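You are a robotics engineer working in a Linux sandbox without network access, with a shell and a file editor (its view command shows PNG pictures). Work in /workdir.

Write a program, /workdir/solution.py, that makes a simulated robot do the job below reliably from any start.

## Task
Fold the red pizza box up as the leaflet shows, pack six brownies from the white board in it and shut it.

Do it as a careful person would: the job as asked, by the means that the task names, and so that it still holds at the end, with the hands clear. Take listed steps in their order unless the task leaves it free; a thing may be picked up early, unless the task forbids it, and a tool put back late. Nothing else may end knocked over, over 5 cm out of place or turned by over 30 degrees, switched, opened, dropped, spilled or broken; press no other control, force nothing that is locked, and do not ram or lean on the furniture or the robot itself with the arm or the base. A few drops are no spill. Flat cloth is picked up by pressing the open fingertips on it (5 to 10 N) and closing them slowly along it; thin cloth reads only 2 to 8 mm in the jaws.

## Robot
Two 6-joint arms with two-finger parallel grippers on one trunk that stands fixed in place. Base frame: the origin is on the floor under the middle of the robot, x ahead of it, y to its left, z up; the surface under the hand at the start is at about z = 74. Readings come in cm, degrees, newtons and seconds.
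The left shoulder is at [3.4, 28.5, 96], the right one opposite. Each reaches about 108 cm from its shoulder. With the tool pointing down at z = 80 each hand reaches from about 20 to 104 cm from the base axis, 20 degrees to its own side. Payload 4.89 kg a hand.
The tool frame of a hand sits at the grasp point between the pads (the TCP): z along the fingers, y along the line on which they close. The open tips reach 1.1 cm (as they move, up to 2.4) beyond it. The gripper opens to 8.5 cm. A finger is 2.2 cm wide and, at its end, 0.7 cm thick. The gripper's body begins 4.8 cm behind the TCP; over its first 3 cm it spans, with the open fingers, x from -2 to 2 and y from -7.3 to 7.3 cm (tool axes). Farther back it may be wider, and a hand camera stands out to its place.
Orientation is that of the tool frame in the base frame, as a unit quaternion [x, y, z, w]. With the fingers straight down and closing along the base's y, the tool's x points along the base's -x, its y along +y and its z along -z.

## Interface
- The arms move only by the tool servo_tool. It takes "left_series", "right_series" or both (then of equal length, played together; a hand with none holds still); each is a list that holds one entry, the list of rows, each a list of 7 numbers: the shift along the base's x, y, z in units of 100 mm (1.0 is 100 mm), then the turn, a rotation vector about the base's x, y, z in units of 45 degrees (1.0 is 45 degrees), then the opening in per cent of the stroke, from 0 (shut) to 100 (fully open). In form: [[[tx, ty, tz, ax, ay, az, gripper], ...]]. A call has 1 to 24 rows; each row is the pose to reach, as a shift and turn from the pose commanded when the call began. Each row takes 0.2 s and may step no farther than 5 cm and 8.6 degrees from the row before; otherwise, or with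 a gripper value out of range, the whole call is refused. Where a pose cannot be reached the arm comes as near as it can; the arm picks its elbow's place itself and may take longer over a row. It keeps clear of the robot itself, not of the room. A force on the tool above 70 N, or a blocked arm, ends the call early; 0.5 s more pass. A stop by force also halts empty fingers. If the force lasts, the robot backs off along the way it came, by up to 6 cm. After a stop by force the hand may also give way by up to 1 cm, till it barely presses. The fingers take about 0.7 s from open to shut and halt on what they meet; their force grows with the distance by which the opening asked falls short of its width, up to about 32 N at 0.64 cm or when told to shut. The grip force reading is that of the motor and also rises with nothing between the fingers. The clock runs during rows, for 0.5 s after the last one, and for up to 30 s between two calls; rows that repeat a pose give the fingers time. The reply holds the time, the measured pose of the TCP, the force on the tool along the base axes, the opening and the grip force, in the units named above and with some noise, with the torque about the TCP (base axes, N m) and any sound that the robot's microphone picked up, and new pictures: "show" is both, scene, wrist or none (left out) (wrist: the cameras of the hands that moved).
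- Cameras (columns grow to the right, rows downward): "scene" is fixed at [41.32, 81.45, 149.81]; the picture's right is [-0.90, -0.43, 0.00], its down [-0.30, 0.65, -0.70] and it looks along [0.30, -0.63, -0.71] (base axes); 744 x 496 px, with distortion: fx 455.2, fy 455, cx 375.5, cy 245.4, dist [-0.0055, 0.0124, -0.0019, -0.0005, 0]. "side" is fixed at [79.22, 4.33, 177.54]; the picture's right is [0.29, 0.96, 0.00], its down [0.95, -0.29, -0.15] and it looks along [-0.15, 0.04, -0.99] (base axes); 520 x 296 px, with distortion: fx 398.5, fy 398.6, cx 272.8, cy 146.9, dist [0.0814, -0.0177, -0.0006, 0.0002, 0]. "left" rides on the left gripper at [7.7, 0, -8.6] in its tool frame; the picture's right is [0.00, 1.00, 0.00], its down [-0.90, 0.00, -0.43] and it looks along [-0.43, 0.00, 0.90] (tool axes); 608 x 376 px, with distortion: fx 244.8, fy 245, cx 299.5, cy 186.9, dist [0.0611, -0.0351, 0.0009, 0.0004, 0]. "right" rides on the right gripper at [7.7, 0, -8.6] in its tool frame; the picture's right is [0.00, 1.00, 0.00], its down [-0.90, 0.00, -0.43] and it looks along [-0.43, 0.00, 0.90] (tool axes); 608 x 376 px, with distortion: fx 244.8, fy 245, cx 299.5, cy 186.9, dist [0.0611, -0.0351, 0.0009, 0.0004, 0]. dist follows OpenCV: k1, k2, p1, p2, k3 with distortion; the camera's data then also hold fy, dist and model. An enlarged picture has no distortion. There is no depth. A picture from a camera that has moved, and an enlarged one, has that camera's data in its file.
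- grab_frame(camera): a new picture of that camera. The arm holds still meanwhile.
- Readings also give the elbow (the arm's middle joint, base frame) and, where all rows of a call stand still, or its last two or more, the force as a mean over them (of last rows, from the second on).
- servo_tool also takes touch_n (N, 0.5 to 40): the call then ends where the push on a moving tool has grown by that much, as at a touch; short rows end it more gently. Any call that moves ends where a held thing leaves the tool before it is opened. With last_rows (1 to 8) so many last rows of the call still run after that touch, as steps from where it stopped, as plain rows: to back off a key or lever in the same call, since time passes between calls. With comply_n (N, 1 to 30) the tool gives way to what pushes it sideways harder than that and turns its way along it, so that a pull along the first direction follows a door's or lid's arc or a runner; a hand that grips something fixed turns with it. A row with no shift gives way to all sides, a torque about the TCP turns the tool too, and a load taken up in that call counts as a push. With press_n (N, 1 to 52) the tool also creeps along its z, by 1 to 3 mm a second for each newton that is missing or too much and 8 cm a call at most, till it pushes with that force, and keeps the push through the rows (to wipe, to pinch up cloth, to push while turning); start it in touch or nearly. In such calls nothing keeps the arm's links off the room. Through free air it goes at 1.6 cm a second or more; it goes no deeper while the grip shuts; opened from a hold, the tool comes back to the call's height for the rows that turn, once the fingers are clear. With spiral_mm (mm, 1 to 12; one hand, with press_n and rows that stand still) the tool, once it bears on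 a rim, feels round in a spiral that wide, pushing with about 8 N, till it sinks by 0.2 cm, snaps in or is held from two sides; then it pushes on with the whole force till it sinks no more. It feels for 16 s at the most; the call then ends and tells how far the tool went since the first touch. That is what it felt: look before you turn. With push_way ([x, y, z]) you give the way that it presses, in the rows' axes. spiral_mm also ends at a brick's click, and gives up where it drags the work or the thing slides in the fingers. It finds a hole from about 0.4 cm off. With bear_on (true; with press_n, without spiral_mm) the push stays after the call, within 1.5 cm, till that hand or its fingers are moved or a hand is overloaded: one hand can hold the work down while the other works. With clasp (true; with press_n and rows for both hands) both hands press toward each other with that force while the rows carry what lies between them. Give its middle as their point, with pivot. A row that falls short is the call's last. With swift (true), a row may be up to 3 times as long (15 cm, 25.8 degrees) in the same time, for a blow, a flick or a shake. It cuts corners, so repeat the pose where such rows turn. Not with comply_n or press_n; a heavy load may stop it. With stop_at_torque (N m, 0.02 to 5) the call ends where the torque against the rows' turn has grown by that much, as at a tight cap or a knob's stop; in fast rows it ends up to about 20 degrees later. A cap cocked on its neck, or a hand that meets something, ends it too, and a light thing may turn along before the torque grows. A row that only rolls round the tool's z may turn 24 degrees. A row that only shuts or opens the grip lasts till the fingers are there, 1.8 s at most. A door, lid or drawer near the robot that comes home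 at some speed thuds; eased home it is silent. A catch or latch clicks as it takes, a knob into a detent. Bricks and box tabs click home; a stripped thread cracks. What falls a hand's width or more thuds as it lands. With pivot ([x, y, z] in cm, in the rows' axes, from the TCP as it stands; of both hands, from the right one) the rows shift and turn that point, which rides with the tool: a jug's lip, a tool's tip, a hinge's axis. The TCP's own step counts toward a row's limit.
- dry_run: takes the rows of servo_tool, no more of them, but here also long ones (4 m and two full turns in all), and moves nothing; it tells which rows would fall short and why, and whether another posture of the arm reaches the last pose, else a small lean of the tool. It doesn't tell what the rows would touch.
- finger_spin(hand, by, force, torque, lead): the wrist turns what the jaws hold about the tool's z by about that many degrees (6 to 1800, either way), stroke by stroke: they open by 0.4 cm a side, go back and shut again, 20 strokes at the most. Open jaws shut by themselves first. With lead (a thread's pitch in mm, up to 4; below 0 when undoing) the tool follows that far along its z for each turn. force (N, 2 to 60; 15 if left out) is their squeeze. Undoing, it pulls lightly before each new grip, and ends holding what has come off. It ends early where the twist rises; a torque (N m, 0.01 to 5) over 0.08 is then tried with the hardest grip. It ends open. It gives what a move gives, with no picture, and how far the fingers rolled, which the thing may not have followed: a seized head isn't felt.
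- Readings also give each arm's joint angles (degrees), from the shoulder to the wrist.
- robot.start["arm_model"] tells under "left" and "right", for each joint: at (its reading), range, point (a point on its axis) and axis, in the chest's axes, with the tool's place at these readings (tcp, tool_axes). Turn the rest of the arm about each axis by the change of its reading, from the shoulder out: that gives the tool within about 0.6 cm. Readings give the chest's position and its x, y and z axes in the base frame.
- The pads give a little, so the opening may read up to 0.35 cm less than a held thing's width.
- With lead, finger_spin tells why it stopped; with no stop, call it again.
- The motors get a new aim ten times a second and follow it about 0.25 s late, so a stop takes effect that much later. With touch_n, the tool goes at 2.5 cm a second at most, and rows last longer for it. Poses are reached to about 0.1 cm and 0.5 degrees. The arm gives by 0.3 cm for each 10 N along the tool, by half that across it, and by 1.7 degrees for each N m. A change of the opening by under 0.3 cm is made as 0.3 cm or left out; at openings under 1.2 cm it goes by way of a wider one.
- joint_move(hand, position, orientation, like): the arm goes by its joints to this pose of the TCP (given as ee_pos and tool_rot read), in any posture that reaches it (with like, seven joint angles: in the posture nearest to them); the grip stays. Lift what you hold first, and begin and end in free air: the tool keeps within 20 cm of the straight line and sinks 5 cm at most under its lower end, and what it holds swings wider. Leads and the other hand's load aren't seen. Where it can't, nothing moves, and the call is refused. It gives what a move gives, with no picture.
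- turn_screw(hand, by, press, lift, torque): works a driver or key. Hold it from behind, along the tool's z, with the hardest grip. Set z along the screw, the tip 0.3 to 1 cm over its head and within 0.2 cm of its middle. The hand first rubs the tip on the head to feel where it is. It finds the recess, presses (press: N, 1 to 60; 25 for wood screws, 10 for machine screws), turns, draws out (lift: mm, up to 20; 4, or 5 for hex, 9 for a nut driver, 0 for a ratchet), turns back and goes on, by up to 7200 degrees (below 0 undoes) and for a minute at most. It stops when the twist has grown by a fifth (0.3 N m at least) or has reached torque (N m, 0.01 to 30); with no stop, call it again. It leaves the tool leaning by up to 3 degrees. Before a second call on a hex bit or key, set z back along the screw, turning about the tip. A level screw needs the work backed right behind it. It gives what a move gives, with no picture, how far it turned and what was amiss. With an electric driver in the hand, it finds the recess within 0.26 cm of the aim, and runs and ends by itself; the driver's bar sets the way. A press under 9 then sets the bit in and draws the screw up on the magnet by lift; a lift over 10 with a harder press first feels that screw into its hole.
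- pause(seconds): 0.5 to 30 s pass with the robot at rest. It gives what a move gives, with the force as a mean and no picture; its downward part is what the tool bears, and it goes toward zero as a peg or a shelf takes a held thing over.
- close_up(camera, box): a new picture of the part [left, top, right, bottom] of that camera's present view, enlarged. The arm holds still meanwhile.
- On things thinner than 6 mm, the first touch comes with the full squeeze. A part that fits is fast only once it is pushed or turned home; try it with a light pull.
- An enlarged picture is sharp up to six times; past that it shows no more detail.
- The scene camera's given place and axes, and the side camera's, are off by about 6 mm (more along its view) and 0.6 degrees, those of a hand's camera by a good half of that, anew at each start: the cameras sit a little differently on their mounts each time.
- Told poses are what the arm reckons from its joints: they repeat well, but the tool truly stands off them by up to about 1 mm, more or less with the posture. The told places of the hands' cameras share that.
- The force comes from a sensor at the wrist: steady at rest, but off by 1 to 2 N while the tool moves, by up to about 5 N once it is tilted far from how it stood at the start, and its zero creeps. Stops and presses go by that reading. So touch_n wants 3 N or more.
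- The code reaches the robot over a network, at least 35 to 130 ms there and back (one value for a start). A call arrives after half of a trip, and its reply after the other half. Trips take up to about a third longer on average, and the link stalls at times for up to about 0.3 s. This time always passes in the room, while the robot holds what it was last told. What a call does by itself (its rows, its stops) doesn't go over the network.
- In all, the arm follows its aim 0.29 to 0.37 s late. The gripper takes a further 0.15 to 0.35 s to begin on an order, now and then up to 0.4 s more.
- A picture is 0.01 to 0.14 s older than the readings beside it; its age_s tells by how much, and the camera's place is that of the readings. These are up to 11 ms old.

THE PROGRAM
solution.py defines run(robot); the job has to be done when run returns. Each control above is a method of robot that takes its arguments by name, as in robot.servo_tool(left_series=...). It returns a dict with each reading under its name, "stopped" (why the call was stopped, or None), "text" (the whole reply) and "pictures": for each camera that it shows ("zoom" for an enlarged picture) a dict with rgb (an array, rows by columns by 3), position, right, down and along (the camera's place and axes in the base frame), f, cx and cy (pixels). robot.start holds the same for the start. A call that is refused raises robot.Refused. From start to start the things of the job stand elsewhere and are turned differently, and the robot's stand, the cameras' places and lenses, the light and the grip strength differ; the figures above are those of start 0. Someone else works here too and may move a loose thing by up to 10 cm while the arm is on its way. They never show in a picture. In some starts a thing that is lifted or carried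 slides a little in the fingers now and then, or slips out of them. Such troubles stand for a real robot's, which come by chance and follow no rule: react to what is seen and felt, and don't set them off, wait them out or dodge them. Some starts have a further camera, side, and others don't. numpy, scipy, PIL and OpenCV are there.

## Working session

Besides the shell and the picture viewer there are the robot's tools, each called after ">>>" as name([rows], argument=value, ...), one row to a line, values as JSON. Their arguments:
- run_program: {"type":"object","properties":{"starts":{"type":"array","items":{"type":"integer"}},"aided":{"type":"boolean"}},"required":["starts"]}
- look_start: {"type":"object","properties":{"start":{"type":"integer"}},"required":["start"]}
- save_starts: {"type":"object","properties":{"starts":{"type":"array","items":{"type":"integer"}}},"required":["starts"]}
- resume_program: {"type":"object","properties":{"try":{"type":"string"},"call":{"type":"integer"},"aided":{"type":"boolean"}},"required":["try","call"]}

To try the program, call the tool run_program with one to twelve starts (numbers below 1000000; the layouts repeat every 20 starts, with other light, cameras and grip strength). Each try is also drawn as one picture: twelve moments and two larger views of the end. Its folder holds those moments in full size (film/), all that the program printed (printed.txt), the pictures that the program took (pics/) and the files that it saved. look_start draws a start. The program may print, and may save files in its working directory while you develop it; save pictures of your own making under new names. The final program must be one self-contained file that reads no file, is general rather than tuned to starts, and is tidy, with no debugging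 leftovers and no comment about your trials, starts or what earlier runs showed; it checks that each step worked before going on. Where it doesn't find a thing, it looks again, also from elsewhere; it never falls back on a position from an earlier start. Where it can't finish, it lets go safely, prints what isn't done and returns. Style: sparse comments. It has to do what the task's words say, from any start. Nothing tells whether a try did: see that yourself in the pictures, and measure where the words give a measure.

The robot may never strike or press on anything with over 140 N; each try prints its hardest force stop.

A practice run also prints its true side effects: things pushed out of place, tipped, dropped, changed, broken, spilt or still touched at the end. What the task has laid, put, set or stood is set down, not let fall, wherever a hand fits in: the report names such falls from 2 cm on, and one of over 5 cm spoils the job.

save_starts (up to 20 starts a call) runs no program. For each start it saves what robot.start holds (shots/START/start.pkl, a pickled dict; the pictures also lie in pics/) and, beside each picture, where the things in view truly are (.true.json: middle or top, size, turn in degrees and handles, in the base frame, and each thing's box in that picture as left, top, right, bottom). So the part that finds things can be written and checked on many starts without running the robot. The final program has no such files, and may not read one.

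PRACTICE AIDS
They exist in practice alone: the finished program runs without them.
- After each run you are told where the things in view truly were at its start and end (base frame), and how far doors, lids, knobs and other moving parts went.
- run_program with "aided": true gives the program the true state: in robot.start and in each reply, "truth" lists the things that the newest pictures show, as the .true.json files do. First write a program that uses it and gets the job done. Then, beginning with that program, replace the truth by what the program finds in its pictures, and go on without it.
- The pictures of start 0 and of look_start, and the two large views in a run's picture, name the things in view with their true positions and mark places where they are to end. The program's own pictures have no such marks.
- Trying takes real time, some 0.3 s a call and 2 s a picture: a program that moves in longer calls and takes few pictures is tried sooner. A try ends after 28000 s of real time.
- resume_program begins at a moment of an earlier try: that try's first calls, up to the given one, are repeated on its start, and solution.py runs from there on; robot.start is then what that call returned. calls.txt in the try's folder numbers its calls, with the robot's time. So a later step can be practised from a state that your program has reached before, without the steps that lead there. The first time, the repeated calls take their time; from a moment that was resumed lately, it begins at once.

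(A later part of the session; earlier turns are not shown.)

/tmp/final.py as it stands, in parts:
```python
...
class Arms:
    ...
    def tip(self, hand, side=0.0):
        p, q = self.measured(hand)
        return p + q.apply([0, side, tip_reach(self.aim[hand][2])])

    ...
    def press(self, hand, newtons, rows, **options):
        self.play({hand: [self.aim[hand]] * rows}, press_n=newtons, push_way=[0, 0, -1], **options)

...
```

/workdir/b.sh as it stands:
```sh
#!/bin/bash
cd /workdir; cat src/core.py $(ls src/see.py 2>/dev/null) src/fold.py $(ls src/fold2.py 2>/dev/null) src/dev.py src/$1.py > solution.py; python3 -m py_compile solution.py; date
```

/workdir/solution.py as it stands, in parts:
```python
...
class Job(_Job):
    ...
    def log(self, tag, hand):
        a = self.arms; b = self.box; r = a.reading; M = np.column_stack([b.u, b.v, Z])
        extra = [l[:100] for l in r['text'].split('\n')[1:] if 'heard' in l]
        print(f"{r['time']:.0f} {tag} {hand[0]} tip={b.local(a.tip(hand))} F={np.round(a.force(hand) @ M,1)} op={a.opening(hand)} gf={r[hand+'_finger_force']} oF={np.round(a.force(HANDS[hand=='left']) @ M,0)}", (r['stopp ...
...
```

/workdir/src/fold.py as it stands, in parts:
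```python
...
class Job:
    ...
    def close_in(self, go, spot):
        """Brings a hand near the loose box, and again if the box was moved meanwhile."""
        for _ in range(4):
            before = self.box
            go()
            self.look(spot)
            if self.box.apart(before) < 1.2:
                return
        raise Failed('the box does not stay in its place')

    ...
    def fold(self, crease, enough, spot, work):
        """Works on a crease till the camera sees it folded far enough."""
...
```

View /workdir/runs/068_start35/film.png

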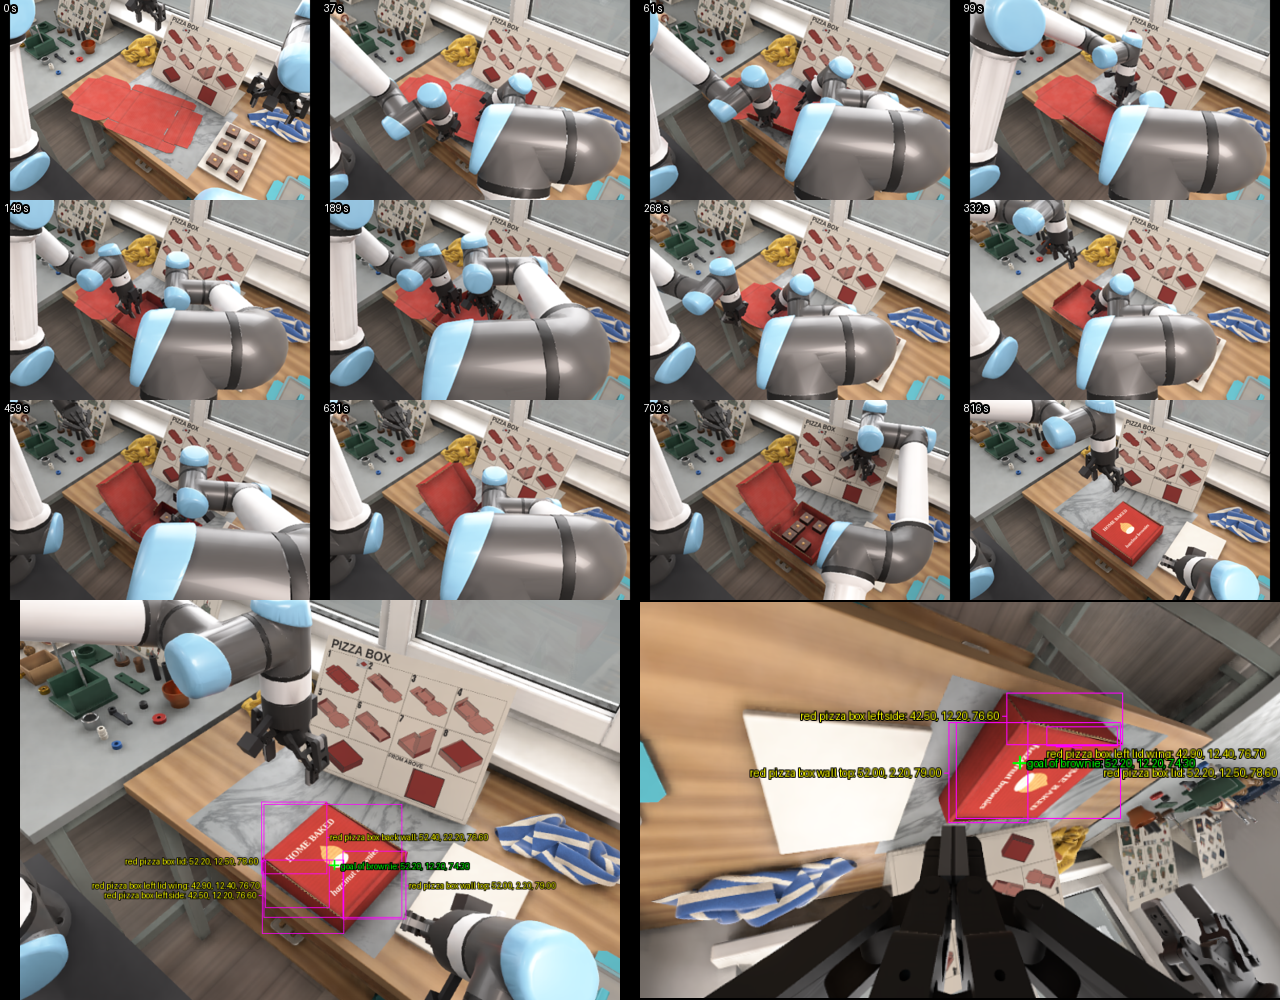

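```bash
cd /workdir && python3 - <<'EOF'
p='src/fold.py'; s=open(p).read()
old="""        for _ in range(4):
            clicked = arms.clicks >= 2  # they click a little short of home
            arms.press('left', 52, 10)
            self.log('pressed', 'left')
            if clicked:
                break
"""
new="""        for attempt in range(8):  # the tabs click a little short of home, so go on while the wall sinks
            before = arms.tip('left')[2]
            arms.press('left', 52, 10)
            self.log('pressed', 'left')
            if before - arms.tip('left')[2] < 0.03 and (arms.clicks >= 2 or attempt >= 3):
                break
"""
assert old in s
open(p,'w').write(s.replace(old,new))
EOF
./b.sh m0 && python3 v/mock.py | tail -3 && python3 final.py && awk 'length>120' solution.py; python3 -m py_compile solution.py && cp solution.py v/solution_069.py && rm -rf v/src_069 && cp -r src v/src_069; grep -n -E "open\(|pickle|truth|self\.log|note\(" solution.py
```

```text
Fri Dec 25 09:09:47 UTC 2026
pack 529 278
shut_lid 565 293
stand_back 565 294
1417 lines; over 125: []
```

>>> run_program(starts=[210,211,212,213,214,215,216,217,218,219])

```text
start 210: the program ran to its end; ended at 559 s after 349 calls; force stops 0; side effects: none; picture: runs/069_start210/film.png
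truly, at the start (base frame, cm): red pizza box middle [58.5, 24.1, 74.1], turned -9.0 degrees; brownie middle [67.9, -17.6, 76.2], turned 85.0 degrees; red pizza box inside top [58.5, 24.3, 74.3], turned -9.0 degrees; brownie middle [59.9, -17.4, 76.2], turned 94.0 degrees; brownie middle [60.1, -9.4, 76.2], turned 91.0 degrees; brownie middle [52.1, -9.3, 76.2], turned 87.0 degrees; brownie middle [51.9, -17.3, 76.2], turned 84.0 degrees; brownie middle [68.1, -9.6, 76.2], turned 92.0 degrees; leaflet middle [85.2, 18.0, 87.3], turned -94.0 degrees; red pizza box right side middle [70.4, 22.3, 74.1], turned to 0.0 degrees (shut 90.0, open 0.0); red pizza box right front ear middle [68.5, 9.7, 74.1], turned to -0.0 degrees (shut 90.0, open 0.0); red pizza box front wall middle [56.6, 11.7, 74.1], turned to -0.0 degrees (shut 90.0, open 0.0); skinning box front clip middle [57.0, -30.1, 74.6], turned to 0.0 degrees (shut 0.0, open 90.0); red pizza box right back ear middle [72.3, 34.7, 74.1], turned to 0.0 degrees (shut 90.0, open 0.0); red pizza box back wall middle [60.4, 36.6, 74.1], turned to -0.0 degrees (shut 90.0, open 0.0); red pizza box wall top middle [56.2, 9.0, 74.1], turned to 0.0 degrees (shut 90.0, open 0.0)
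truly, at the end (base frame, cm): red pizza box middle [52.6, 9.6, 74.1], turned -2.0 degrees; brownie middle [58.2, 13.7, 75.5], turned 88.0 degrees; red pizza box inside top [52.6, 9.8, 74.3], turned -2.0 degrees; brownie middle [47.3, 14.0, 75.5], turned 89.0 degrees; brownie middle [52.8, 13.9, 75.5], turned 88.0 degrees; brownie middle [58.0, 6.7, 75.5], turned 88.0 degrees; brownie middle [47.4, 7.1, 75.5], turned 89.0 degrees; brownie middle [52.5, 6.9, 75.5], turned 88.0 degrees; red pizza box lid middle [52.6, 10.1, 78.6], turned to 91.6 degrees (shut 90.0, open 0.0); red pizza box back wall middle [52.9, 19.7, 76.6], turned to 90.5 degrees (shut 90.0, open 0.0); red pizza box left back ear middle [45.9, 19.6, 76.6], turned to 90.8 degrees (shut 90.0, open 0.0); red pizza box left front ear middle [45.6, 0.0, 76.6], turned to 89.6 degrees (shut 90.0, open 0.0); red pizza box wall top middle [52.3, -0.2, 78.9], turned to 92.5 degrees (shut 90.0, open 0.0); red pizza box right back ear middle [59.9, 19.2, 76.6], turned to 90.9 degrees (shut 90.0, open 0.0); red pizza box left lid wing middle [43.4, 10.1, 76.7], turned to 87.8 degrees (shut 90.0, open 0.0); red pizza box left side middle [43.0, 9.9, 76.6], turned to 89.4 degrees (shut 90.0, open 0.0)
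truly, parts that move: red pizza box right side turns from 90 (shut) to 0 (open) degrees: 0 at the start, 0 to 131.4 on the way, 89.5 at the end; red pizza box right front ear turns from 90 (shut) to 0 (open) degrees: -0 at the start, -0 to 137.6 on the way, 89.6 at the end; red pizza box front wall turns from 90 (shut) to 0 (open) degrees: -0 at the start, -0.1 to 91.4 on the way, 89.4 at the end; skinning box front clip turns from 0 (shut) to 90 (open) degrees: 0 at the start, 0 to 0 on the way, 0 at the end; red pizza box right back ear turns from 90 (shut) to 0 (open) degrees: 0 at the start, 0 to 159.8 on the way, 90.9 at the end; red pizza box back wall turns from 90 (shut) to 0 (open) degrees: -0 at the start, -0.2 to 90.5 on the way, 90.5 at the end; red pizza box wall top turns from 90 (shut) to 0 (open) degrees: 0 at the start, -1.9 to 94.5 on the way, 92.5 at the end; skinning box right clip turns from 0 (shut) to 90 (open) degrees: 0 at the start, 0 to 0 on the way, 0 at the end
The box is folded, packed with six brownies and shut.

start 211: the program ran to its end; ended at 567 s after 346 calls; force stops 0; side effects: none; picture: runs/069_start211/film.png
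truly, at the start (base frame, cm): red pizza box middle [62.8, 26.2, 74.1], turned -5.0 degrees; brownie middle [57.7, -6.5, 76.2], turned 89.0 degrees; red pizza box inside top [62.8, 26.4, 74.3], turned -5.0 degrees; brownie middle [57.7, -14.5, 76.2], turned 86.0 degrees; brownie middle [65.7, -6.5, 76.2], turned 93.0 degrees; brownie middle [65.7, -14.5, 76.2], turned 96.0 degrees; brownie middle [73.7, -14.4, 76.2], turned 87.0 degrees; brownie middle [73.7, -6.4, 76.2], turned 94.0 degrees; skinning box front clip middle [67.0, -30.1, 74.6], turned to 0.0 degrees (shut 0.0, open 90.0); skinning box lid middle [67.0, -37.5, 75.7], turned -180.0 degrees; skinning box right clip middle [56.7, -37.5, 74.6], turned to 0.0 degrees (shut 0.0, open 90.0); skinning box left clip middle [77.3, -37.5, 74.6], turned to 0.0 degrees (shut 0.0, open 90.0); skinning box back clip middle [67.0, -44.8, 74.6], turned to 0.0 degrees (shut 0.0, open 90.0); red pizza box back wall middle [63.8, 38.7, 74.1], turned to -0.0 degrees (shut 90.0, open 0.0); red pizza box left side middle [50.8, 27.1, 74.1], turned to 0.0 degrees (shut 90.0, open 0.0); red pizza box right side middle [74.8, 25.2, 74.1], turned to 0.0 degrees (shut 90.0, open 0.0)
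truly, at the end (base frame, cm): red pizza box middle [62.5, 13.2, 74.1], turned -1.0 degrees; brownie middle [68.1, 17.1, 75.5], turned 88.0 degrees; red pizza box inside top [62.5, 13.4, 74.3], turned -1.0 degrees; brownie middle [57.4, 17.4, 75.5], turned 89.0 degrees; brownie middle [62.7, 17.4, 75.5], turned 89.0 degrees; brownie middle [68.0, 10.3, 75.5], turned 89.0 degrees; brownie middle [57.1, 10.4, 75.5], turned 88.0 degrees; brownie middle [62.6, 10.4, 75.5], turned 88.0 degrees; red pizza box lid middle [62.5, 13.7, 78.6], turned to 91.6 degrees (shut 90.0, open 0.0); red pizza box back wall middle [62.7, 23.3, 76.6], turned to 90.5 degrees (shut 90.0, open 0.0); red pizza box left back ear middle [55.7, 23.2, 76.6], turned to 90.2 degrees (shut 90.0, open 0.0); red pizza box left front ear middle [55.5, 3.5, 76.6], turned to 89.6 degrees (shut 90.0, open 0.0); red pizza box wall top middle [62.3, 3.3, 78.9], turned to 92.5 degrees (shut 90.0, open 0.0); white board middle [65.7, -10.5, 74.5], turned -89.0 degrees; red pizza box right back ear middle [69.7, 22.8, 76.6], turned to 90.9 degrees (shut 90.0, open 0.0); red pizza box left lid wing middle [53.2, 13.6, 76.7], turned to 87.8 degrees (shut 90.0, open 0.0)
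truly, parts that move: skinning box front clip turns from 0 (shut) to 90 (open) degrees: 0 at the start, 0 to 0 on the way, 0 at the end; skinning box right clip turns from 0 (shut) to 90 (open) degrees: 0 at the start, 0 to 0 on the way, 0 at the end; skinning box left clip turns from 0 (shut) to 90 (open) degrees: 0 at the start, 0 to 0 on the way, 0 at the end; skinning box back clip turns from 0 (shut) to 90 (open) degrees: 0 at the start, 0 to 0 on the way, 0 at the end; red pizza box back wall turns from 90 (shut) to 0 (open) degrees: -0 at the start, -0.3 to 90.5 on the way, 90.5 at the end; red pizza box left side turns from 90 (shut) to 0 (open) degrees: 0 at the start, 0 to 131.8 on the way, 89.5 at the end; red pizza box right side turns from 90 (shut) to 0 (open) degrees: 0 at the start, 0 to 129.6 on the way, 89.5 at the end; red pizza box left back ear turns from 90 (shut) to 0 (open) degrees: 0 at the start, 0 to 158.6 on the way, 90.2 at the end
The box is folded, packed with six brownies and shut.

start 212: the program ran to its end; ended at 570 s after 352 calls; force stops 0; side effects: none; picture: runs/069_start212/film.png
truly, at the start (base frame, cm): red pizza box middle [58.8, 14.0, 74.1], turned -11.0 degrees; brownie middle [56.1, -23.3, 76.2], turned 79.0 degrees; red pizza box inside top [58.8, 14.1, 74.3], turned -11.0 degrees; brownie middle [64.8, -16.1, 76.2], turned 86.0 degrees; brownie middle [64.0, -24.0, 76.2], turned 89.0 degrees; brownie middle [56.9, -15.3, 76.2], turned 82.0 degrees; brownie middle [72.0, -24.8, 76.2], turned 80.0 degrees; brownie middle [72.8, -16.9, 76.2], turned 87.0 degrees; red pizza box front wall middle [56.5, 1.6, 74.1], turned to -0.0 degrees (shut 90.0, open 0.0); red pizza box wall top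 middle [55.9, -1.1, 74.1], turned to -0.0 degrees (shut 90.0, open 0.0); red pizza box left side middle [46.9, 16.2, 74.1], turned to 0.0 degrees (shut 90.0, open 0.0); red pizza box left front ear middle [44.6, 3.7, 74.1], turned to -0.0 degrees (shut 90.0, open 0.0); red pizza box inner wall middle [55.4, -3.7, 74.1], turned to 0.0 degrees (shut 90.0, open 0.0); skinning box lid middle [62.0, -42.5, 75.7], turned -180.0 degrees; red pizza box right side middle [70.7, 11.7, 74.1], turned to 0.0 degrees (shut 90.0, open 0.0); red pizza box right front ear middle [68.3, -0.8, 74.1], turned to -0.0 degrees (shut 90.0, open 0.0)
truly, at the end (base frame, cm): red pizza box middle [57.4, 4.8, 74.1], turned -2.0 degrees; brownie middle [63.0, 9.0, 75.5], turned 88.0 degrees; red pizza box inside top [57.4, 5.0, 74.3], turned -2.0 degrees; brownie middle [52.4, 9.4, 75.5], turned 88.0 degrees; brownie middle [57.7, 9.3, 75.5], turned 88.0 degrees; brownie middle [62.7, 2.0, 75.5], turned 88.0 degrees; brownie middle [52.0, 2.4, 75.5], turned 88.0 degrees; brownie middle [57.6, 2.3, 75.5], turned 88.0 degrees; red pizza box lid middle [57.4, 5.3, 78.6], turned to 91.6 degrees (shut 90.0, open 0.0); red pizza box back wall middle [57.7, 15.0, 76.6], turned to 90.5 degrees (shut 90.0, open 0.0); red pizza box left back ear middle [50.7, 14.9, 76.6], turned to 90.2 degrees (shut 90.0, open 0.0); red pizza box left front ear middle [50.3, -4.8, 76.6], turned to 89.6 degrees (shut 90.0, open 0.0); red pizza box wall top middle [57.1, -5.0, 78.9], turned to 92.4 degrees (shut 90.0, open 0.0); red pizza box right back ear middle [64.7, 14.4, 76.6], turned to 91.6 degrees (shut 90.0, open 0.0); red pizza box left lid wing middle [48.1, 5.3, 76.7], turned to 87.8 degrees (shut 90.0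, open 0.0); red pizza box front wall middle [57.1, -5.3, 76.6], turned to 89.4 degrees (shut 90.0, open 0.0)
truly, parts that move: red pizza box front wall turns from 90 (shut) to 0 (open) degrees: -0 at the start, -0 to 93.3 on the way, 89.4 at the end; red pizza box wall top turns from 90 (shut) to 0 (open) degrees: -0 at the start, -1.7 to 94.4 on the way, 92.4 at the end; red pizza box left side turns from 90 (shut) to 0 (open) degrees: 0 at the start, 0 to 131.2 on the way, 89.4 at the end; red pizza box left front ear turns from 90 (shut) to 0 (open) degrees: -0 at the start, -0 to 136.5 on the way, 89.6 at the end; red pizza box inner wall turns from 90 (shut) to 0 (open) degrees: 0 at the start, 0 to 122.3 on the way, 86.7 at the end; red pizza box right side turns from 90 (shut) to 0 (open) degrees: 0 at the start, 0 to 130.4 on the way, 89.4 at the end; red pizza box right front ear turns from 90 (shut) to 0 (open) degrees: -0 at the start, -0 to 137.5 on the way, 89.6 at the end; skinning box front clip turns from 0 (shut) to 90 (open) degrees: 0 at the start, 0 to 0 on the way, 0 at the end
The box is folded, packed with six brownies and shut.

start 213: the program ran to its end; ended at 611 s after 359 calls; force stops 0; side effects: none; picture: runs/069_start213/film.png
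truly, at the start (base frame, cm): red pizza box middle [52.8, 15.4, 74.2], turned -17.0 degrees; brownie middle [45.3, -19.2, 76.2], turned 75.0 degrees; red pizza box inside top [52.9, 15.5, 74.3], turned -17.0 degrees; brownie middle [59.2, -30.5, 76.2], turned 73.0 degrees; brownie middle [43.6, -27.0, 76.2], turned 72.0 degrees; brownie middle [51.4, -28.7, 76.2], turned 82.0 degrees; brownie middle [53.1, -20.9, 76.2], turned 79.0 degrees; brownie middle [60.9, -22.7, 76.2], turned 80.0 degrees; skinning box left clip middle [62.3, -47.5, 74.6], turned to 0.0 degrees (shut 0.0, open 90.0); skinning box front clip middle [52.0, -40.1, 74.6], turned to 0.0 degrees (shut 0.0, open 90.0); skinning box lid middle [52.0, -47.5, 75.7], turned -180.0 degrees; skinning box back clip middle [52.0, -54.9, 74.6], turned to 0.0 degrees (shut 0.0, open 90.0); skinning box right clip middle [41.7, -47.5, 74.6], turned to 0.0 degrees (shut 0.0, open 90.0); white board middle [52.2, -24.8, 74.5], turned -103.0 degrees; red pizza box right side middle [64.4, 11.9, 74.2], turned to -0.0 degrees (shut 90.0, open 0.0); red pizza box front wall middle [49.2, 3.3, 74.2], turned to 0.0 degrees (shut 90.0, open 0.0)
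truly, at the end (base frame, cm): red pizza box middle [47.6, 0.9, 74.1], turned -2.0 degrees; brownie middle [53.3, 5.1, 75.5], turned 87.0 degrees; red pizza box inside top [47.6, 1.1, 74.3], turned -2.0 degrees; brownie middle [42.6, 5.5, 75.5], turned 88.0 degrees; brownie middle [47.8, 5.3, 75.5], turned 88.0 degrees; brownie middle [53.0, -1.8, 75.5], turned 88.0 degrees; brownie middle [42.2, -1.3, 75.5], turned 88.0 degrees; brownie middle [47.6, -1.5, 75.5], turned 87.0 degrees; red pizza box left front ear middle [40.5, -8.7, 76.6], turned to 89.6 degrees (shut 90.0, open 0.0); red pizza box wall top middle [47.2, -9.0, 78.9], turned to 92.4 degrees (shut 90.0, open 0.0); red pizza box lid middle [47.6, 1.3, 78.6], turned to 91.6 degrees (shut 90.0, open 0.0); red pizza box left side middle [37.9, 1.2, 76.6], turned to 89.4 degrees (shut 90.0, open 0.0); red pizza box left lid wing middle [38.4, 1.4, 76.7], turned to 87.8 degrees (shut 90.0, open 0.0); red pizza box back wall middle [48.0, 11.0, 76.6], turned to 90.5 degrees (shut 90.0, open 0.0); red pizza box left back ear middle [41.0, 10.9, 76.6], turned to 90.7 degrees (shut 90.0, open 0.0); red pizza box front wall middle [47.2, -9.3, 76.6], turned to 89.4 degrees (shut 90.0, open 0.0)
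truly, parts that move: skinning box left clip turns from 0 (shut) to 90 (open) degrees: 0 at the start, 0 to 0 on the way, 0 at the end; skinning box front clip turns from 0 (shut) to 90 (open) degrees: 0 at the start, 0 to 0 on the way, 0 at the end; skinning box back clip turns from 0 (shut) to 90 (open) degrees: 0 at the start, 0 to 0 on the way, 0 at the end; skinning box right clip turns from 0 (shut) to 90 (open) degrees: 0 at the start, 0 to 0 on the way, 0 at the end; red pizza box right side turns from 90 (shut) to 0 (open) degrees: -0 at the start, -0 to 130 on the way, 89.4 at the end; red pizza box front wall turns from 90 (shut) to 0 (open) degrees: 0 at the start, -0.1 to 93.8 on the way, 89.4 at the end; red pizza box wall top turns from 90 (shut) to 0 (open) degrees: -0 at the start, -2.1 to 94.5 on the way, 92.4 at the end; red pizza box right front ear turns from 90 (shut) to 0 (open) degrees: -0 at the start, -0 to 136.6 on the way, 89.6 at the end
The box is folded, packed with six brownies and shut.

start 214: the program ran to its end; ended at 585 s after 346 calls; force stops 0; side effects: none; picture: runs/069_start214/film.png
truly, at the start (base frame, cm): red pizza box middle [46.1, 23.0, 74.1], turned 10.0 degrees; brownie middle [42.5, -22.5, 76.2], turned -1.0 degrees; red pizza box inside top [46.1, 23.2, 74.3], turned 10.0 degrees; brownie middle [50.5, -22.1, 76.2], turned 6.0 degrees; brownie middle [41.7, -6.5, 76.2], turned -2.0 degrees; brownie middle [50.1, -14.1, 76.2], turned 5.0 degrees; brownie middle [42.1, -14.5, 76.2], turned 8.0 degrees; brownie middle [49.7, -6.1, 76.2], turned 1.0 degrees; leaflet middle [74.4, 18.5, 87.3], turned -90.0 degrees; red pizza box right front ear middle [60.2, 12.6, 74.1], turned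 to -0.0 degrees (shut 90.0, open 0.0); red pizza box right side middle [58.0, 25.1, 74.1], turned to 0.0 degrees (shut 90.0, open 0.0); red pizza box front wall middle [48.3, 10.6, 74.1], turned to -0.0 degrees (shut 90.0, open 0.0); red pizza box wall top middle [48.8, 7.9, 74.1], turned to -0.0 degrees (shut 90.0, open 0.0); red pizza box inner wall middle [49.3, 5.3, 74.1], turned to 0.0 degrees (shut 90.0, open 0.0); tea towel middle [75.5, -22.1, 76.0], its own corners [[76.9, -36.7, 74.1], [81.7, -23.0, 74.1], [70.2, -10.9, 74.1], [70.5, -21.1, 76.4]], 21% lying open; red pizza box right back ear middle [55.8, 37.4, 74.1], turned to 0.0 degrees (shut 90.0, open 0.0)
truly, at the end (base frame, cm): red pizza box middle [46.9, 12.7, 74.1], turned -4.0 degrees; brownie middle [52.7, 16.5, 75.5], turned -4.0 degrees; red pizza box inside top [46.9, 12.9, 74.3], turned -4.0 degrees; brownie middle [41.9, 17.3, 75.5], turned -4.0 degrees; brownie middle [47.2, 16.8, 75.5], turned -4.0 degrees; brownie middle [52.2, 9.5, 75.5], turned -4.0 degrees; brownie middle [41.5, 10.3, 75.5], turned -4.0 degrees; brownie middle [46.8, 9.9, 75.5], turned -4.0 degrees; red pizza box lid middle [46.9, 13.2, 78.6], turned to 91.6 degrees (shut 90.0, open 0.0); white board middle [46.1, -14.3, 74.5], turned -177.0 degrees; red pizza box back wall middle [47.5, 22.8, 76.6], turned to 90.5 degrees (shut 90.0, open 0.0); red pizza box left back ear middle [40.6, 22.9, 76.6], turned to 90.9 degrees (shut 90.0, open 0.0); red pizza box left front ear middle [39.4, 3.4, 76.6], turned to 89.6 degrees (shut 90.0, open 0.0); red pizza box wall top middle [46.2, 2.9, 78.9], turned to 92.5 degrees (shut 90.0, open 0.0); red pizza box right back ear middle [54.5, 22.0, 76.6], turned to 90.8 degrees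 (shut 90.0, open 0.0); red pizza box left lid wing middle [37.6, 13.5, 76.7], turned to 87.8 degrees (shut 90.0, open 0.0)
truly, parts that move: red pizza box right front ear turns from 90 (shut) to 0 (open) degrees: -0 at the start, -0 to 133.5 on the way, 89.6 at the end; red pizza box right side turns from 90 (shut) to 0 (open) degrees: 0 at the start, 0 to 130.9 on the way, 89.5 at the end; red pizza box front wall turns from 90 (shut) to 0 (open) degrees: -0 at the start, -0 to 92 on the way, 89.4 at the end; red pizza box wall top turns from 90 (shut) to 0 (open) degrees: -0 at the start, -0.3 to 94.5 on the way, 92.5 at the end; red pizza box inner wall turns from 90 (shut) to 0 (open) degrees: 0 at the start, 0 to 123.9 on the way, 86.7 at the end; red pizza box right back ear turns from 90 (shut) to 0 (open) degrees: 0 at the start, 0 to 159.2 on the way, 90.8 at the end; skinning box left clip turns from 0 (shut) to 90 (open) degrees: 0 at the start, 0 to 0 on the way, 0 at the end; red pizza box back wall turns from 90 (shut) to 0 (open) degrees: -0 at the start, -0.2 to 90.5 on the way, 90.5 at the end
The box is folded, packed with six brownies and shut.

start 215: the program ran to its end; ended at 564 s after 347 calls; force stops 0; side effects: none; picture: runs/069_start215/film.png
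truly, at the start (base frame, cm): red pizza box middle [56.1, 23.9, 74.1], turned 14.0 degrees; brownie middle [53.0, -9.0, 76.2], turned 92.0 degrees; red pizza box inside top [56.1, 24.1, 74.3], turned 14.0 degrees; brownie middle [53.6, -17.0, 76.2], turned 89.0 degrees; brownie middle [61.6, -16.4, 76.2], turned 99.0 degrees; brownie middle [69.0, -7.8, 76.2], turned 97.0 degrees; brownie middle [61.0, -8.4, 76.2], turned 96.0 degrees; brownie middle [69.6, -15.8, 76.2], turned 90.0 degrees; skinning box front clip middle [57.0, -30.1, 74.6], turned to 0.0 degrees (shut 0.0, open 90.0); skinning box lid middle [57.0, -37.5, 75.7], turned -180.0 degrees; red pizza box left side middle [44.4, 21.0, 74.1], turned to 0.0 degrees (shut 90.0, open 0.0); skinning box left clip middle [67.3, -37.5, 74.6], turned to 0.0 degrees (shut 0.0, open 90.0); red pizza box front wall middle [59.1, 11.7, 74.1], turned to -0.0 degrees (shut 90.0, open 0.0); skinning box back clip middle [57.0, -44.9, 74.6], turned to 0.0 degrees (shut 0.0, open 90.0); skinning box right clip middle [46.7, -37.5, 74.6], turned to 0.0 degrees (shut 0.0, open 90.0); red pizza box left front ear middle [47.5, 8.6, 74.1], turned to -0.0 degrees (shut 90.0, open 0.0)
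truly, at the end (base frame, cm): red pizza box middle [52.2, 11.4, 74.1], turned -2.0 degrees; brownie middle [57.8, 15.6, 75.5], turned 88.0 degrees; red pizza box inside top [52.2, 11.6, 74.3], turned -2.0 degrees; brownie middle [47.0, 15.9, 75.5], turned 88.0 degrees; brownie middle [52.5, 15.8, 75.5], turned 88.0 degrees; brownie middle [57.7, 8.5, 75.5], turned 88.0 degrees; brownie middle [46.9, 8.9, 75.5], turned 88.0 degrees; brownie middle [52.1, 8.8, 75.5], turned 88.0 degrees; red pizza box lid middle [52.2, 11.8, 78.6], turned to 91.6 degrees (shut 90.0, open 0.0); red pizza box back wall middle [52.6, 21.5, 76.6], turned to 90.5 degrees (shut 90.0, open 0.0); red pizza box left back ear middle [45.6, 21.4, 76.6], turned to 90.8 degrees (shut 90.0, open 0.0); red pizza box left front ear middle [45.1, 1.8, 76.6], turned to 89.6 degrees (shut 90.0, open 0.0); red pizza box wall top middle [51.9, 1.5, 78.9], turned to 92.4 degrees (shut 90.0, open 0.0); red pizza box right back ear middle [59.5, 20.9, 76.6], turned to 91.0 degrees (shut 90.0, open 0.0); red pizza box left lid wing middle [43.0, 11.9, 76.7], turned to 87.8 degrees (shut 90.0, open 0.0); red pizza box front wall middle [51.9, 1.2, 76.6], turned to 89.4 degrees (shut 90.0, open 0.0)
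truly, parts that move: skinning box front clip turns from 0 (shut) to 90 (open) degrees: 0 at the start, 0 to 0 on the way, 0 at the end; red pizza box left side turns from 90 (shut) to 0 (open) degrees: 0 at the start, 0 to 132.8 on the way, 89.4 at the end; skinning box left clip turns from 0 (shut) to 90 (open) degrees: 0 at the start, 0 to 0 on the way, 0 at the end; red pizza box front wall turns from 90 (shut) to 0 (open) degrees: -0 at the start, -0.1 to 92.9 on the way, 89.4 at the end; skinning box back clip turns from 0 (shut) to 90 (open) degrees: 0 at the start, 0 to 0 on the way, 0 at the end; skinning box right clip turns from 0 (shut) to 90 (open) degrees: 0 at the start, 0 to 0 on the way, 0 at the end; red pizza box left front ear turns from 90 (shut) to 0 (open) degrees: -0 at the start, -0 to 139.4 on the way, 89.6 at the end; red pizza box left back ear turns from 90 (shut) to 0 (open) degrees: 0 at the start, 0 to 159.7 on the way, 90.8 at the end
The box is folded, packed with six brownies and shut.

start 216: the program ran to its end; ended at 575 s after 348 calls; force stops 0; side effects: none; picture: runs/069_start216/film.png
truly, at the start (base frame, cm): red pizza box middle [48.5, 17.2, 74.1], turned 7.0 degrees; brownie middle [39.7, -11.2, 76.2], turned 80.0 degrees; red pizza box inside top [48.5, 17.3, 74.3], turned 7.0 degrees; brownie middle [38.6, -19.2, 76.2], turned 77.0 degrees; brownie middle [54.4, -21.4, 76.2], turned 78.0 degrees; brownie middle [46.5, -20.3, 76.2], turned 87.0 degrees; brownie middle [47.6, -12.3, 76.2], turned 84.0 degrees; brownie middle [55.5, -13.4, 76.2], turned 85.0 degrees; leaflet middle [75.8, 20.3, 87.3], turned -91.0 degrees; red pizza box right side middle [60.5, 18.7, 74.1], turned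 to 0.0 degrees (shut 90.0, open 0.0); red pizza box right back ear middle [58.9, 31.1, 74.1], turned to 0.0 degrees (shut 90.0, open 0.0); tea towel middle [75.5, -22.1, 76.0], its own corners [[76.9, -36.7, 74.1], [81.7, -23.0, 74.1], [70.2, -10.9, 74.1], [70.5, -21.1, 76.4]], 21% lying open; red pizza box right front ear middle [62.1, 6.1, 74.1], turned to -0.0 degrees (shut 90.0, open 0.0); skinning box left clip middle [57.3, -37.5, 74.6], turned to 0.0 degrees (shut 0.0, open 90.0); red pizza box back wall middle [46.9, 29.6, 74.1], turned to -0.0 degrees (shut 90.0, open 0.0); red pizza box right lid wing middle [56.3, 43.3, 74.1], turned to 0.0 degrees (shut 90.0, open 0.0)
truly, at the end (base frame, cm): red pizza box middle [46.8, 9.2, 74.1], turned -1.0 degrees; brownie middle [52.4, 13.4, 75.5], turned 89.0 degrees; red pizza box inside top [46.8, 9.4, 74.3], turned -1.0 degrees; brownie middle [41.5, 13.5, 75.5], turned 90.0 degrees; brownie middle [46.8, 13.5, 75.5], turned 89.0 degrees; brownie middle [52.2, 6.4, 75.5], turned 89.0 degrees; brownie middle [41.4, 6.6, 75.5], turned 89.0 degrees; brownie middle [46.7, 6.5, 75.5], turned 90.0 degrees; red pizza box lid middle [46.8, 9.7, 78.6], turned to 91.6 degrees (shut 90.0, open 0.0); white board middle [47.1, -16.3, 74.5], turned -98.0 degrees; red pizza box back wall middle [46.9, 19.3, 76.6], turned to 90.5 degrees (shut 90.0, open 0.0); red pizza box left back ear middle [40.0, 19.1, 76.6], turned to 90.3 degrees (shut 90.0, open 0.0); red pizza box left front ear middle [39.9, -0.5, 76.6], turned to 89.6 degrees (shut 90.0, open 0.0); red pizza box wall top middle [46.7, -0.7, 78.9], turned to 92.4 degrees (shut 90.0, open 0.0); red pizza box right back ear middle [53.9, 18.8, 76.6], turned to 91.8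 degrees (shut 90.0, open 0.0); red pizza box left lid wing middle [37.5, 9.5, 76.7], turned to 87.8 degrees (shut 90.0, open 0.0)
truly, parts that move: red pizza box right side turns from 90 (shut) to 0 (open) degrees: 0 at the start, 0 to 131 on the way, 89.4 at the end; red pizza box right back ear turns from 90 (shut) to 0 (open) degrees: 0 at the start, 0 to 161.3 on the way, 91.8 at the end; red pizza box right front ear turns from 90 (shut) to 0 (open) degrees: -0 at the start, -0 to 137.6 on the way, 89.6 at the end; skinning box left clip turns from 0 (shut) to 90 (open) degrees: 0 at the start, 0 to 0 on the way, 0 at the end; red pizza box back wall turns from 90 (shut) to 0 (open) degrees: -0 at the start, -0.2 to 90.5 on the way, 90.5 at the end; red pizza box right lid wing turns from 90 (shut) to 0 (open) degrees: 0 at the start, 0 to 111.6 on the way, 87.8 at the end; second window handle turns from 0 (shut) to 90 (open) degrees: 0 at the start, 0 to 0 on the way, 0 at the end; red pizza box left back ear turns from 90 (shut) to 0 (open) degrees: 0 at the start, 0 to 158.5 on the way, 90.3 at the end
The box is folded, packed with six brownies and shut.

start 217: the program ran to its end; ended at 594 s after 347 calls; force stops 0; side effects: none; picture: runs/069_start217/film.png
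truly, at the start (base frame, cm): red pizza box middle [56.9, 21.5, 74.1], turned -10.0 degrees; brownie middle [54.7, -13.7, 76.2], turned 4.0 degrees; red pizza box inside top [57.0, 21.7, 74.3], turned -10.0 degrees; brownie middle [46.4, -6.1, 76.2], turned -3.0 degrees; brownie middle [55.0, -21.7, 76.2], turned 5.0 degrees; brownie middle [47.0, -22.0, 76.2], turned -2.0 degrees; brownie middle [46.7, -14.0, 76.2], turned 7.0 degrees; brownie middle [54.4, -5.7, 76.2], turned 0.0 degrees; skinning box right clip middle [46.7, -37.5, 74.6], turned to 0.0 degrees (shut 0.0, open 90.0); skinning box front clip middle [57.0, -30.1, 74.6], turned to 0.0 degrees (shut 0.0, open 90.0); skinning box lid middle [57.0, -37.5, 75.7], turned -180.0 degrees; skinning box back clip middle [57.0, -44.8, 74.6], turned to 0.0 degrees (shut 0.0, open 90.0); skinning box left clip middle [67.3, -37.5, 74.6], turned to 0.0 degrees (shut 0.0, open 90.0); white board middle [50.7, -13.9, 74.5], turned -178.0 degrees; red pizza box right side middle [68.8, 19.4, 74.1], turned to 0.0 degrees (shut 90.0, open 0.0); red pizza box front wall middle [54.8, 9.1, 74.1], turned to -0.0 degrees (shut 90.0, open 0.0)
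truly, at the end (base frame, cm): red pizza box middle [52.3, 13.7, 74.1], turned -1.0 degrees; brownie middle [57.7, 17.9, 75.5], turned -1.0 degrees; red pizza box inside top [52.3, 13.9, 74.3], turned -1.0 degrees; brownie middle [47.1, 18.1, 75.5], turned -1.0 degrees; brownie middle [52.4, 18.0, 75.5], turned -1.0 degrees; brownie middle [57.7, 10.9, 75.5], turned -1.0 degrees; brownie middle [46.8, 11.3, 75.5], turned -1.0 degrees; brownie middle [52.3, 11.1, 75.5], turned -2.0 degrees; white board middle [50.7, -13.9, 74.5], turned -178.0 degrees; red pizza box lid middle [52.3, 14.1, 78.6], turned to 91.6 degrees (shut 90.0, open 0.0); red pizza box back wall middle [52.5, 23.8, 76.6], turned to 90.5 degrees (shut 90.0, open 0.0); red pizza box left back ear middle [45.5, 23.6, 76.6], turned to 91.1 degrees (shut 90.0, open 0.0); red pizza box left front ear middle [45.3, 4.0, 76.6], turned to 89.6 degrees (shut 90.0, open 0.0); red pizza box wall top middle [52.0, 3.8, 78.9], turned to 92.5 degrees (shut 90.0, open 0.0); red pizza box right back ear middle [59.4, 23.3, 76.6], turned to 91.8 degrees (shut 90.0, open 0.0); red pizza box left lid wing middle [43.0, 14.1, 76.7], turned to 87.8 degrees (shut 90.0, open 0.0)
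truly, parts that move: skinning box right clip turns from 0 (shut) to 90 (open) degrees: 0 at the start, 0 to 0 on the way, 0 at the end; skinning box front clip turns from 0 (shut) to 90 (open) degrees: 0 at the start, 0 to 0 on the way, 0 at the end; skinning box back clip turns from 0 (shut) to 90 (open) degrees: 0 at the start, 0 to 0 on the way, 0 at the end; skinning box left clip turns from 0 (shut) to 90 (open) degrees: 0 at the start, 0 to 0 on the way, 0 at the end; red pizza box right side turns from 90 (shut) to 0 (open) degrees: 0 at the start, 0 to 131 on the way, 89.4 at the end; red pizza box front wall turns from 90 (shut) to 0 (open) degrees: -0 at the start, -0.1 to 91.5 on the way, 89.4 at the end; red pizza box right front ear turns from 90 (shut) to 0 (open) degrees: -0 at the start, -0 to 136 on the way, 89.6 at the end; red pizza box wall top turns from 90 (shut) to 0 (open) degrees: -0 at the start, -0.4 to 94.5 on the way, 92.5 at the end
The box is folded, packed with six brownies and shut.

start 218: the program ran to its end; ended at 577 s after 347 calls; force stops 0; side effects: none; picture: runs/069_start218/film.png
truly, at the start (base frame, cm): red pizza box middle [48.3, 31.7, 74.1], turned -7.0 degrees; brownie middle [46.2, -1.1, 76.2], turned -178.0 degrees; red pizza box inside top [48.3, 31.9, 74.3], turned -7.0 degrees; brownie middle [47.9, -17.0, 76.2], turned -179.0 degrees; brownie middle [47.1, -9.1, 76.2], turned -169.0 degrees; brownie middle [39.1, -9.9, 76.2], turned -172.0 degrees; brownie middle [38.3, -2.0, 76.2], turned -171.0 degrees; brownie middle [40.0, -17.9, 76.2], turned -176.0 degrees; leaflet middle [74.7, 23.6, 87.3], turned -90.0 degrees; red pizza box right side middle [60.3, 30.3, 74.1],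 turned to 0.0 degrees (shut 90.0, open 0.0); red pizza box right back ear middle [61.7, 42.8, 74.1], turned to 0.0 degrees (shut 90.0, open 0.0); skinning box front clip middle [47.0, -25.1, 74.6], turned to 0.0 degrees (shut 0.0, open 90.0); skinning box lid middle [47.0, -32.5, 75.7], turned -180.0 degrees; skinning box left clip middle [57.3, -32.5, 74.6], turned to 0.0 degrees (shut 0.0, open 90.0); white board middle [43.1, -9.5, 74.5], turned 6.0 degrees; red pizza box right front ear middle [58.8, 17.7, 74.1], turned to -0.0 degrees (shut 90.0, open 0.0)
truly, at the end (base frame, cm): red pizza box middle [46.4, 18.3, 74.1], turned -1.0 degrees; brownie middle [52.0, 22.3, 75.5], turned 180.0 degrees; red pizza box inside top [46.5, 18.4, 74.3], turned -1.0 degrees; brownie middle [41.2, 22.5, 75.5], turned 179.0 degrees; brownie middle [46.6, 22.5, 75.5], turned 179.0 degrees; brownie middle [52.1, 15.4, 75.5], turned 179.0 degrees; brownie middle [41.2, 15.5, 75.5], turned 180.0 degrees; brownie middle [46.5, 15.4, 75.5], turned 179.0 degrees; white board middle [43.1, -9.5, 74.5], turned 6.0 degrees; red pizza box lid middle [46.5, 18.7, 78.6], turned to 91.7 degrees (shut 90.0, open 0.0); red pizza box back wall middle [46.6, 28.4, 76.6], turned to 90.5 degrees (shut 90.0, open 0.0); red pizza box left back ear middle [39.6, 28.2, 76.6], turned to 90.3 degrees (shut 90.0, open 0.0); red pizza box left front ear middle [39.5, 8.5, 76.6], turned to 89.6 degrees (shut 90.0, open 0.0); red pizza box wall top middle [46.3, 8.4, 78.9], turned to 92.4 degrees (shut 90.0, open 0.0); red pizza box right back ear middle [53.6, 27.9, 76.6], turned to 90.3 degrees (shut 90.0, open 0.0); red pizza box left lid wing middle [37.2, 18.6, 76.7], turned to 87.8 degrees (shut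 90.0, open 0.0)
truly, parts that move: red pizza box right side turns from 90 (shut) to 0 (open) degrees: 0 at the start, 0 to 130.6 on the way, 89.4 at the end; red pizza box right back ear turns from 90 (shut) to 0 (open) degrees: 0 at the start, 0 to 158.3 on the way, 90.3 at the end; skinning box front clip turns from 0 (shut) to 90 (open) degrees: 0 at the start, 0 to 0 on the way, 0 at the end; skinning box left clip turns from 0 (shut) to 90 (open) degrees: 0 at the start, 0 to 0 on the way, 0 at the end; red pizza box right front ear turns from 90 (shut) to 0 (open) degrees: -0 at the start, -0 to 138.5 on the way, 89.6 at the end; second window handle turns from 0 (shut) to 90 (open) degrees: 0 at the start, 0 to 0 on the way, 0 at the end; red pizza box front wall turns from 90 (shut) to 0 (open) degrees: -0 at the start, -0.1 to 90.8 on the way, 89.4 at the end; red pizza box left side turns from 90 (shut) to 0 (open) degrees: 0 at the start, 0 to 131.5 on the way, 89.4 at the end
The box is folded, packed with six brownies and shut.

start 219: the program ran to its end; ended at 554 s after 346 calls; force stops 0; side effects: none; picture: runs/069_start219/film.png
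truly, at the start (base frame, cm): red pizza box middle [63.1, 19.7, 74.1], turned -5.0 degrees; brownie middle [56.5, -18.9, 76.2], turned 98.0 degrees; red pizza box inside top [63.1, 19.9, 74.3], turned -5.0 degrees; brownie middle [70.3, -7.4, 76.2], turned 106.0 degrees; brownie middle [54.7, -11.1, 76.2], turned 101.0 degrees; brownie middle [62.5, -9.3, 76.2], turned 105.0 degrees; brownie middle [64.3, -17.0, 76.2], turned 108.0 degrees; brownie middle [72.1, -15.2, 76.2], turned 99.0 degrees; red pizza box right side middle [75.1, 18.7, 74.1], turned to 0.0 degrees (shut 90.0, open 0.0); red pizza box back wall middle [64.2, 32.3, 74.1], turned to -0.0 degrees (shut 90.0, open 0.0); red pizza box left side middle [51.1, 20.7, 74.1], turned to 0.0 degrees (shut 90.0, open 0.0); red pizza box front wall middle [62.0, 7.2, 74.1], turned to -0.0 degrees (shut 90.0, open 0.0); red pizza box wall top middle [61.8, 4.5, 74.1], turned to -0.0 degrees (shut 90.0, open 0.0); skinning box front clip middle [62.0, -30.1, 74.6], turned to 0.0 degrees (shut 0.0, open 90.0); red pizza box right back ear middle [76.2, 31.2, 74.1], turned to 0.0 degrees (shut 90.0, open 0.0); leaflet middle [90.3, 18.9, 87.3], turned -90.0 degrees
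truly, at the end (base frame, cm): red pizza box middle [57.2, 13.5, 74.1], turned -3.0 degrees; brownie middle [63.0, 17.6, 75.5], turned 87.0 degrees; red pizza box inside top [57.2, 13.7, 74.3], turned -3.0 degrees; brownie middle [52.2, 18.2, 75.5], turned 87.0 degrees; brownie middle [57.5, 17.8, 75.5], turned 87.0 degrees; brownie middle [62.5, 10.7, 75.5], turned 87.0 degrees; brownie middle [51.9, 11.2, 75.5], turned 87.0 degrees; brownie middle [57.3, 10.9, 75.5], turned 87.0 degrees; red pizza box lid middle [57.2, 14.0, 78.6], turned to 91.6 degrees (shut 90.0, open 0.0); red pizza box back wall middle [57.7, 23.6, 76.6], turned to 90.5 degrees (shut 90.0, open 0.0); red pizza box left back ear middle [50.7, 23.7, 76.6], turned to 90.1 degrees (shut 90.0, open 0.0); red pizza box left front ear middle [50.0, 4.0, 76.6], turned to 89.6 degrees (shut 90.0, open 0.0); red pizza box wall top middle [56.7, 3.7, 78.9], turned to 92.5 degrees (shut 90.0, open 0.0); red pizza box right back ear middle [64.7, 22.9, 76.6], turned to 90.9 degrees (shut 90.0, open 0.0); red pizza box left lid wing middle [48.0, 14.2, 76.7], turned to 87.8 degrees (shut 90.0, open 0.0); red pizza box front wall middle [56.7, 3.3, 76.6], turned to 89.4 degrees (shut 90.0, open 0.0)
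truly, parts that move: red pizza box right side turns from 90 (shut) to 0 (open) degrees: 0 at the start, 0 to 130.8 on the way, 89.4 at the end; red pizza box back wall turns from 90 (shut) to 0 (open) degrees: -0 at the start, -0.2 to 90.5 on the way, 90.5 at the end; red pizza box left side turns from 90 (shut) to 0 (open) degrees: 0 at the start, 0 to 132.1 on the way, 89.4 at the end; red pizza box front wall turns from 90 (shut) to 0 (open) degrees: -0 at the start, -0 to 91.1 on the way, 89.4 at the end; red pizza box wall top turns from 90 (shut) to 0 (open) degrees: -0 at the start, -0.7 to 94.5 on the way, 92.5 at the end; skinning box front clip turns from 0 (shut) to 90 (open) degrees: 0 at the start, 0 to 0 on the way, 0 at the end; red pizza box right back ear turns from 90 (shut) to 0 (open) degrees: 0 at the start, 0 to 160 on the way, 90.9 at the end; skinning box left clip turns from 0 (shut) to 90 (open) degrees: 0 at the start, 0 to 0 on the way, 0 at the end
The box is folded, packed with six brownies and shut.
```

```bash
cd /workdir && cat > v/ends.py <<'EOF'
import sys,glob,cv2,numpy as np
run=sys.argv[1]; ims=[]
for d in sorted(glob.glob(f'/workdir/runs/{run}_start*')):
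    im=cv2.imread(sorted(glob.glob(d+'/film/*.png'))[-1]); im=cv2.resize(im,(480,320),interpolation=cv2.INTER_AREA)
    cv2.putText(im,d.split('start')[-1],(6,24),0,0.8,(0,255,255),2); ims.append(im)
while len(ims)%4: ims.append(np.zeros_like(ims[0]))
cv2.imwrite(f'/workdir/v/ends_{run}.png',np.vstack([np.hstack(ims[k:k+4]) for k in range(0,len(ims),4)]))
EOF
python3 v/ends.py 069
```

```text
(no output)
```

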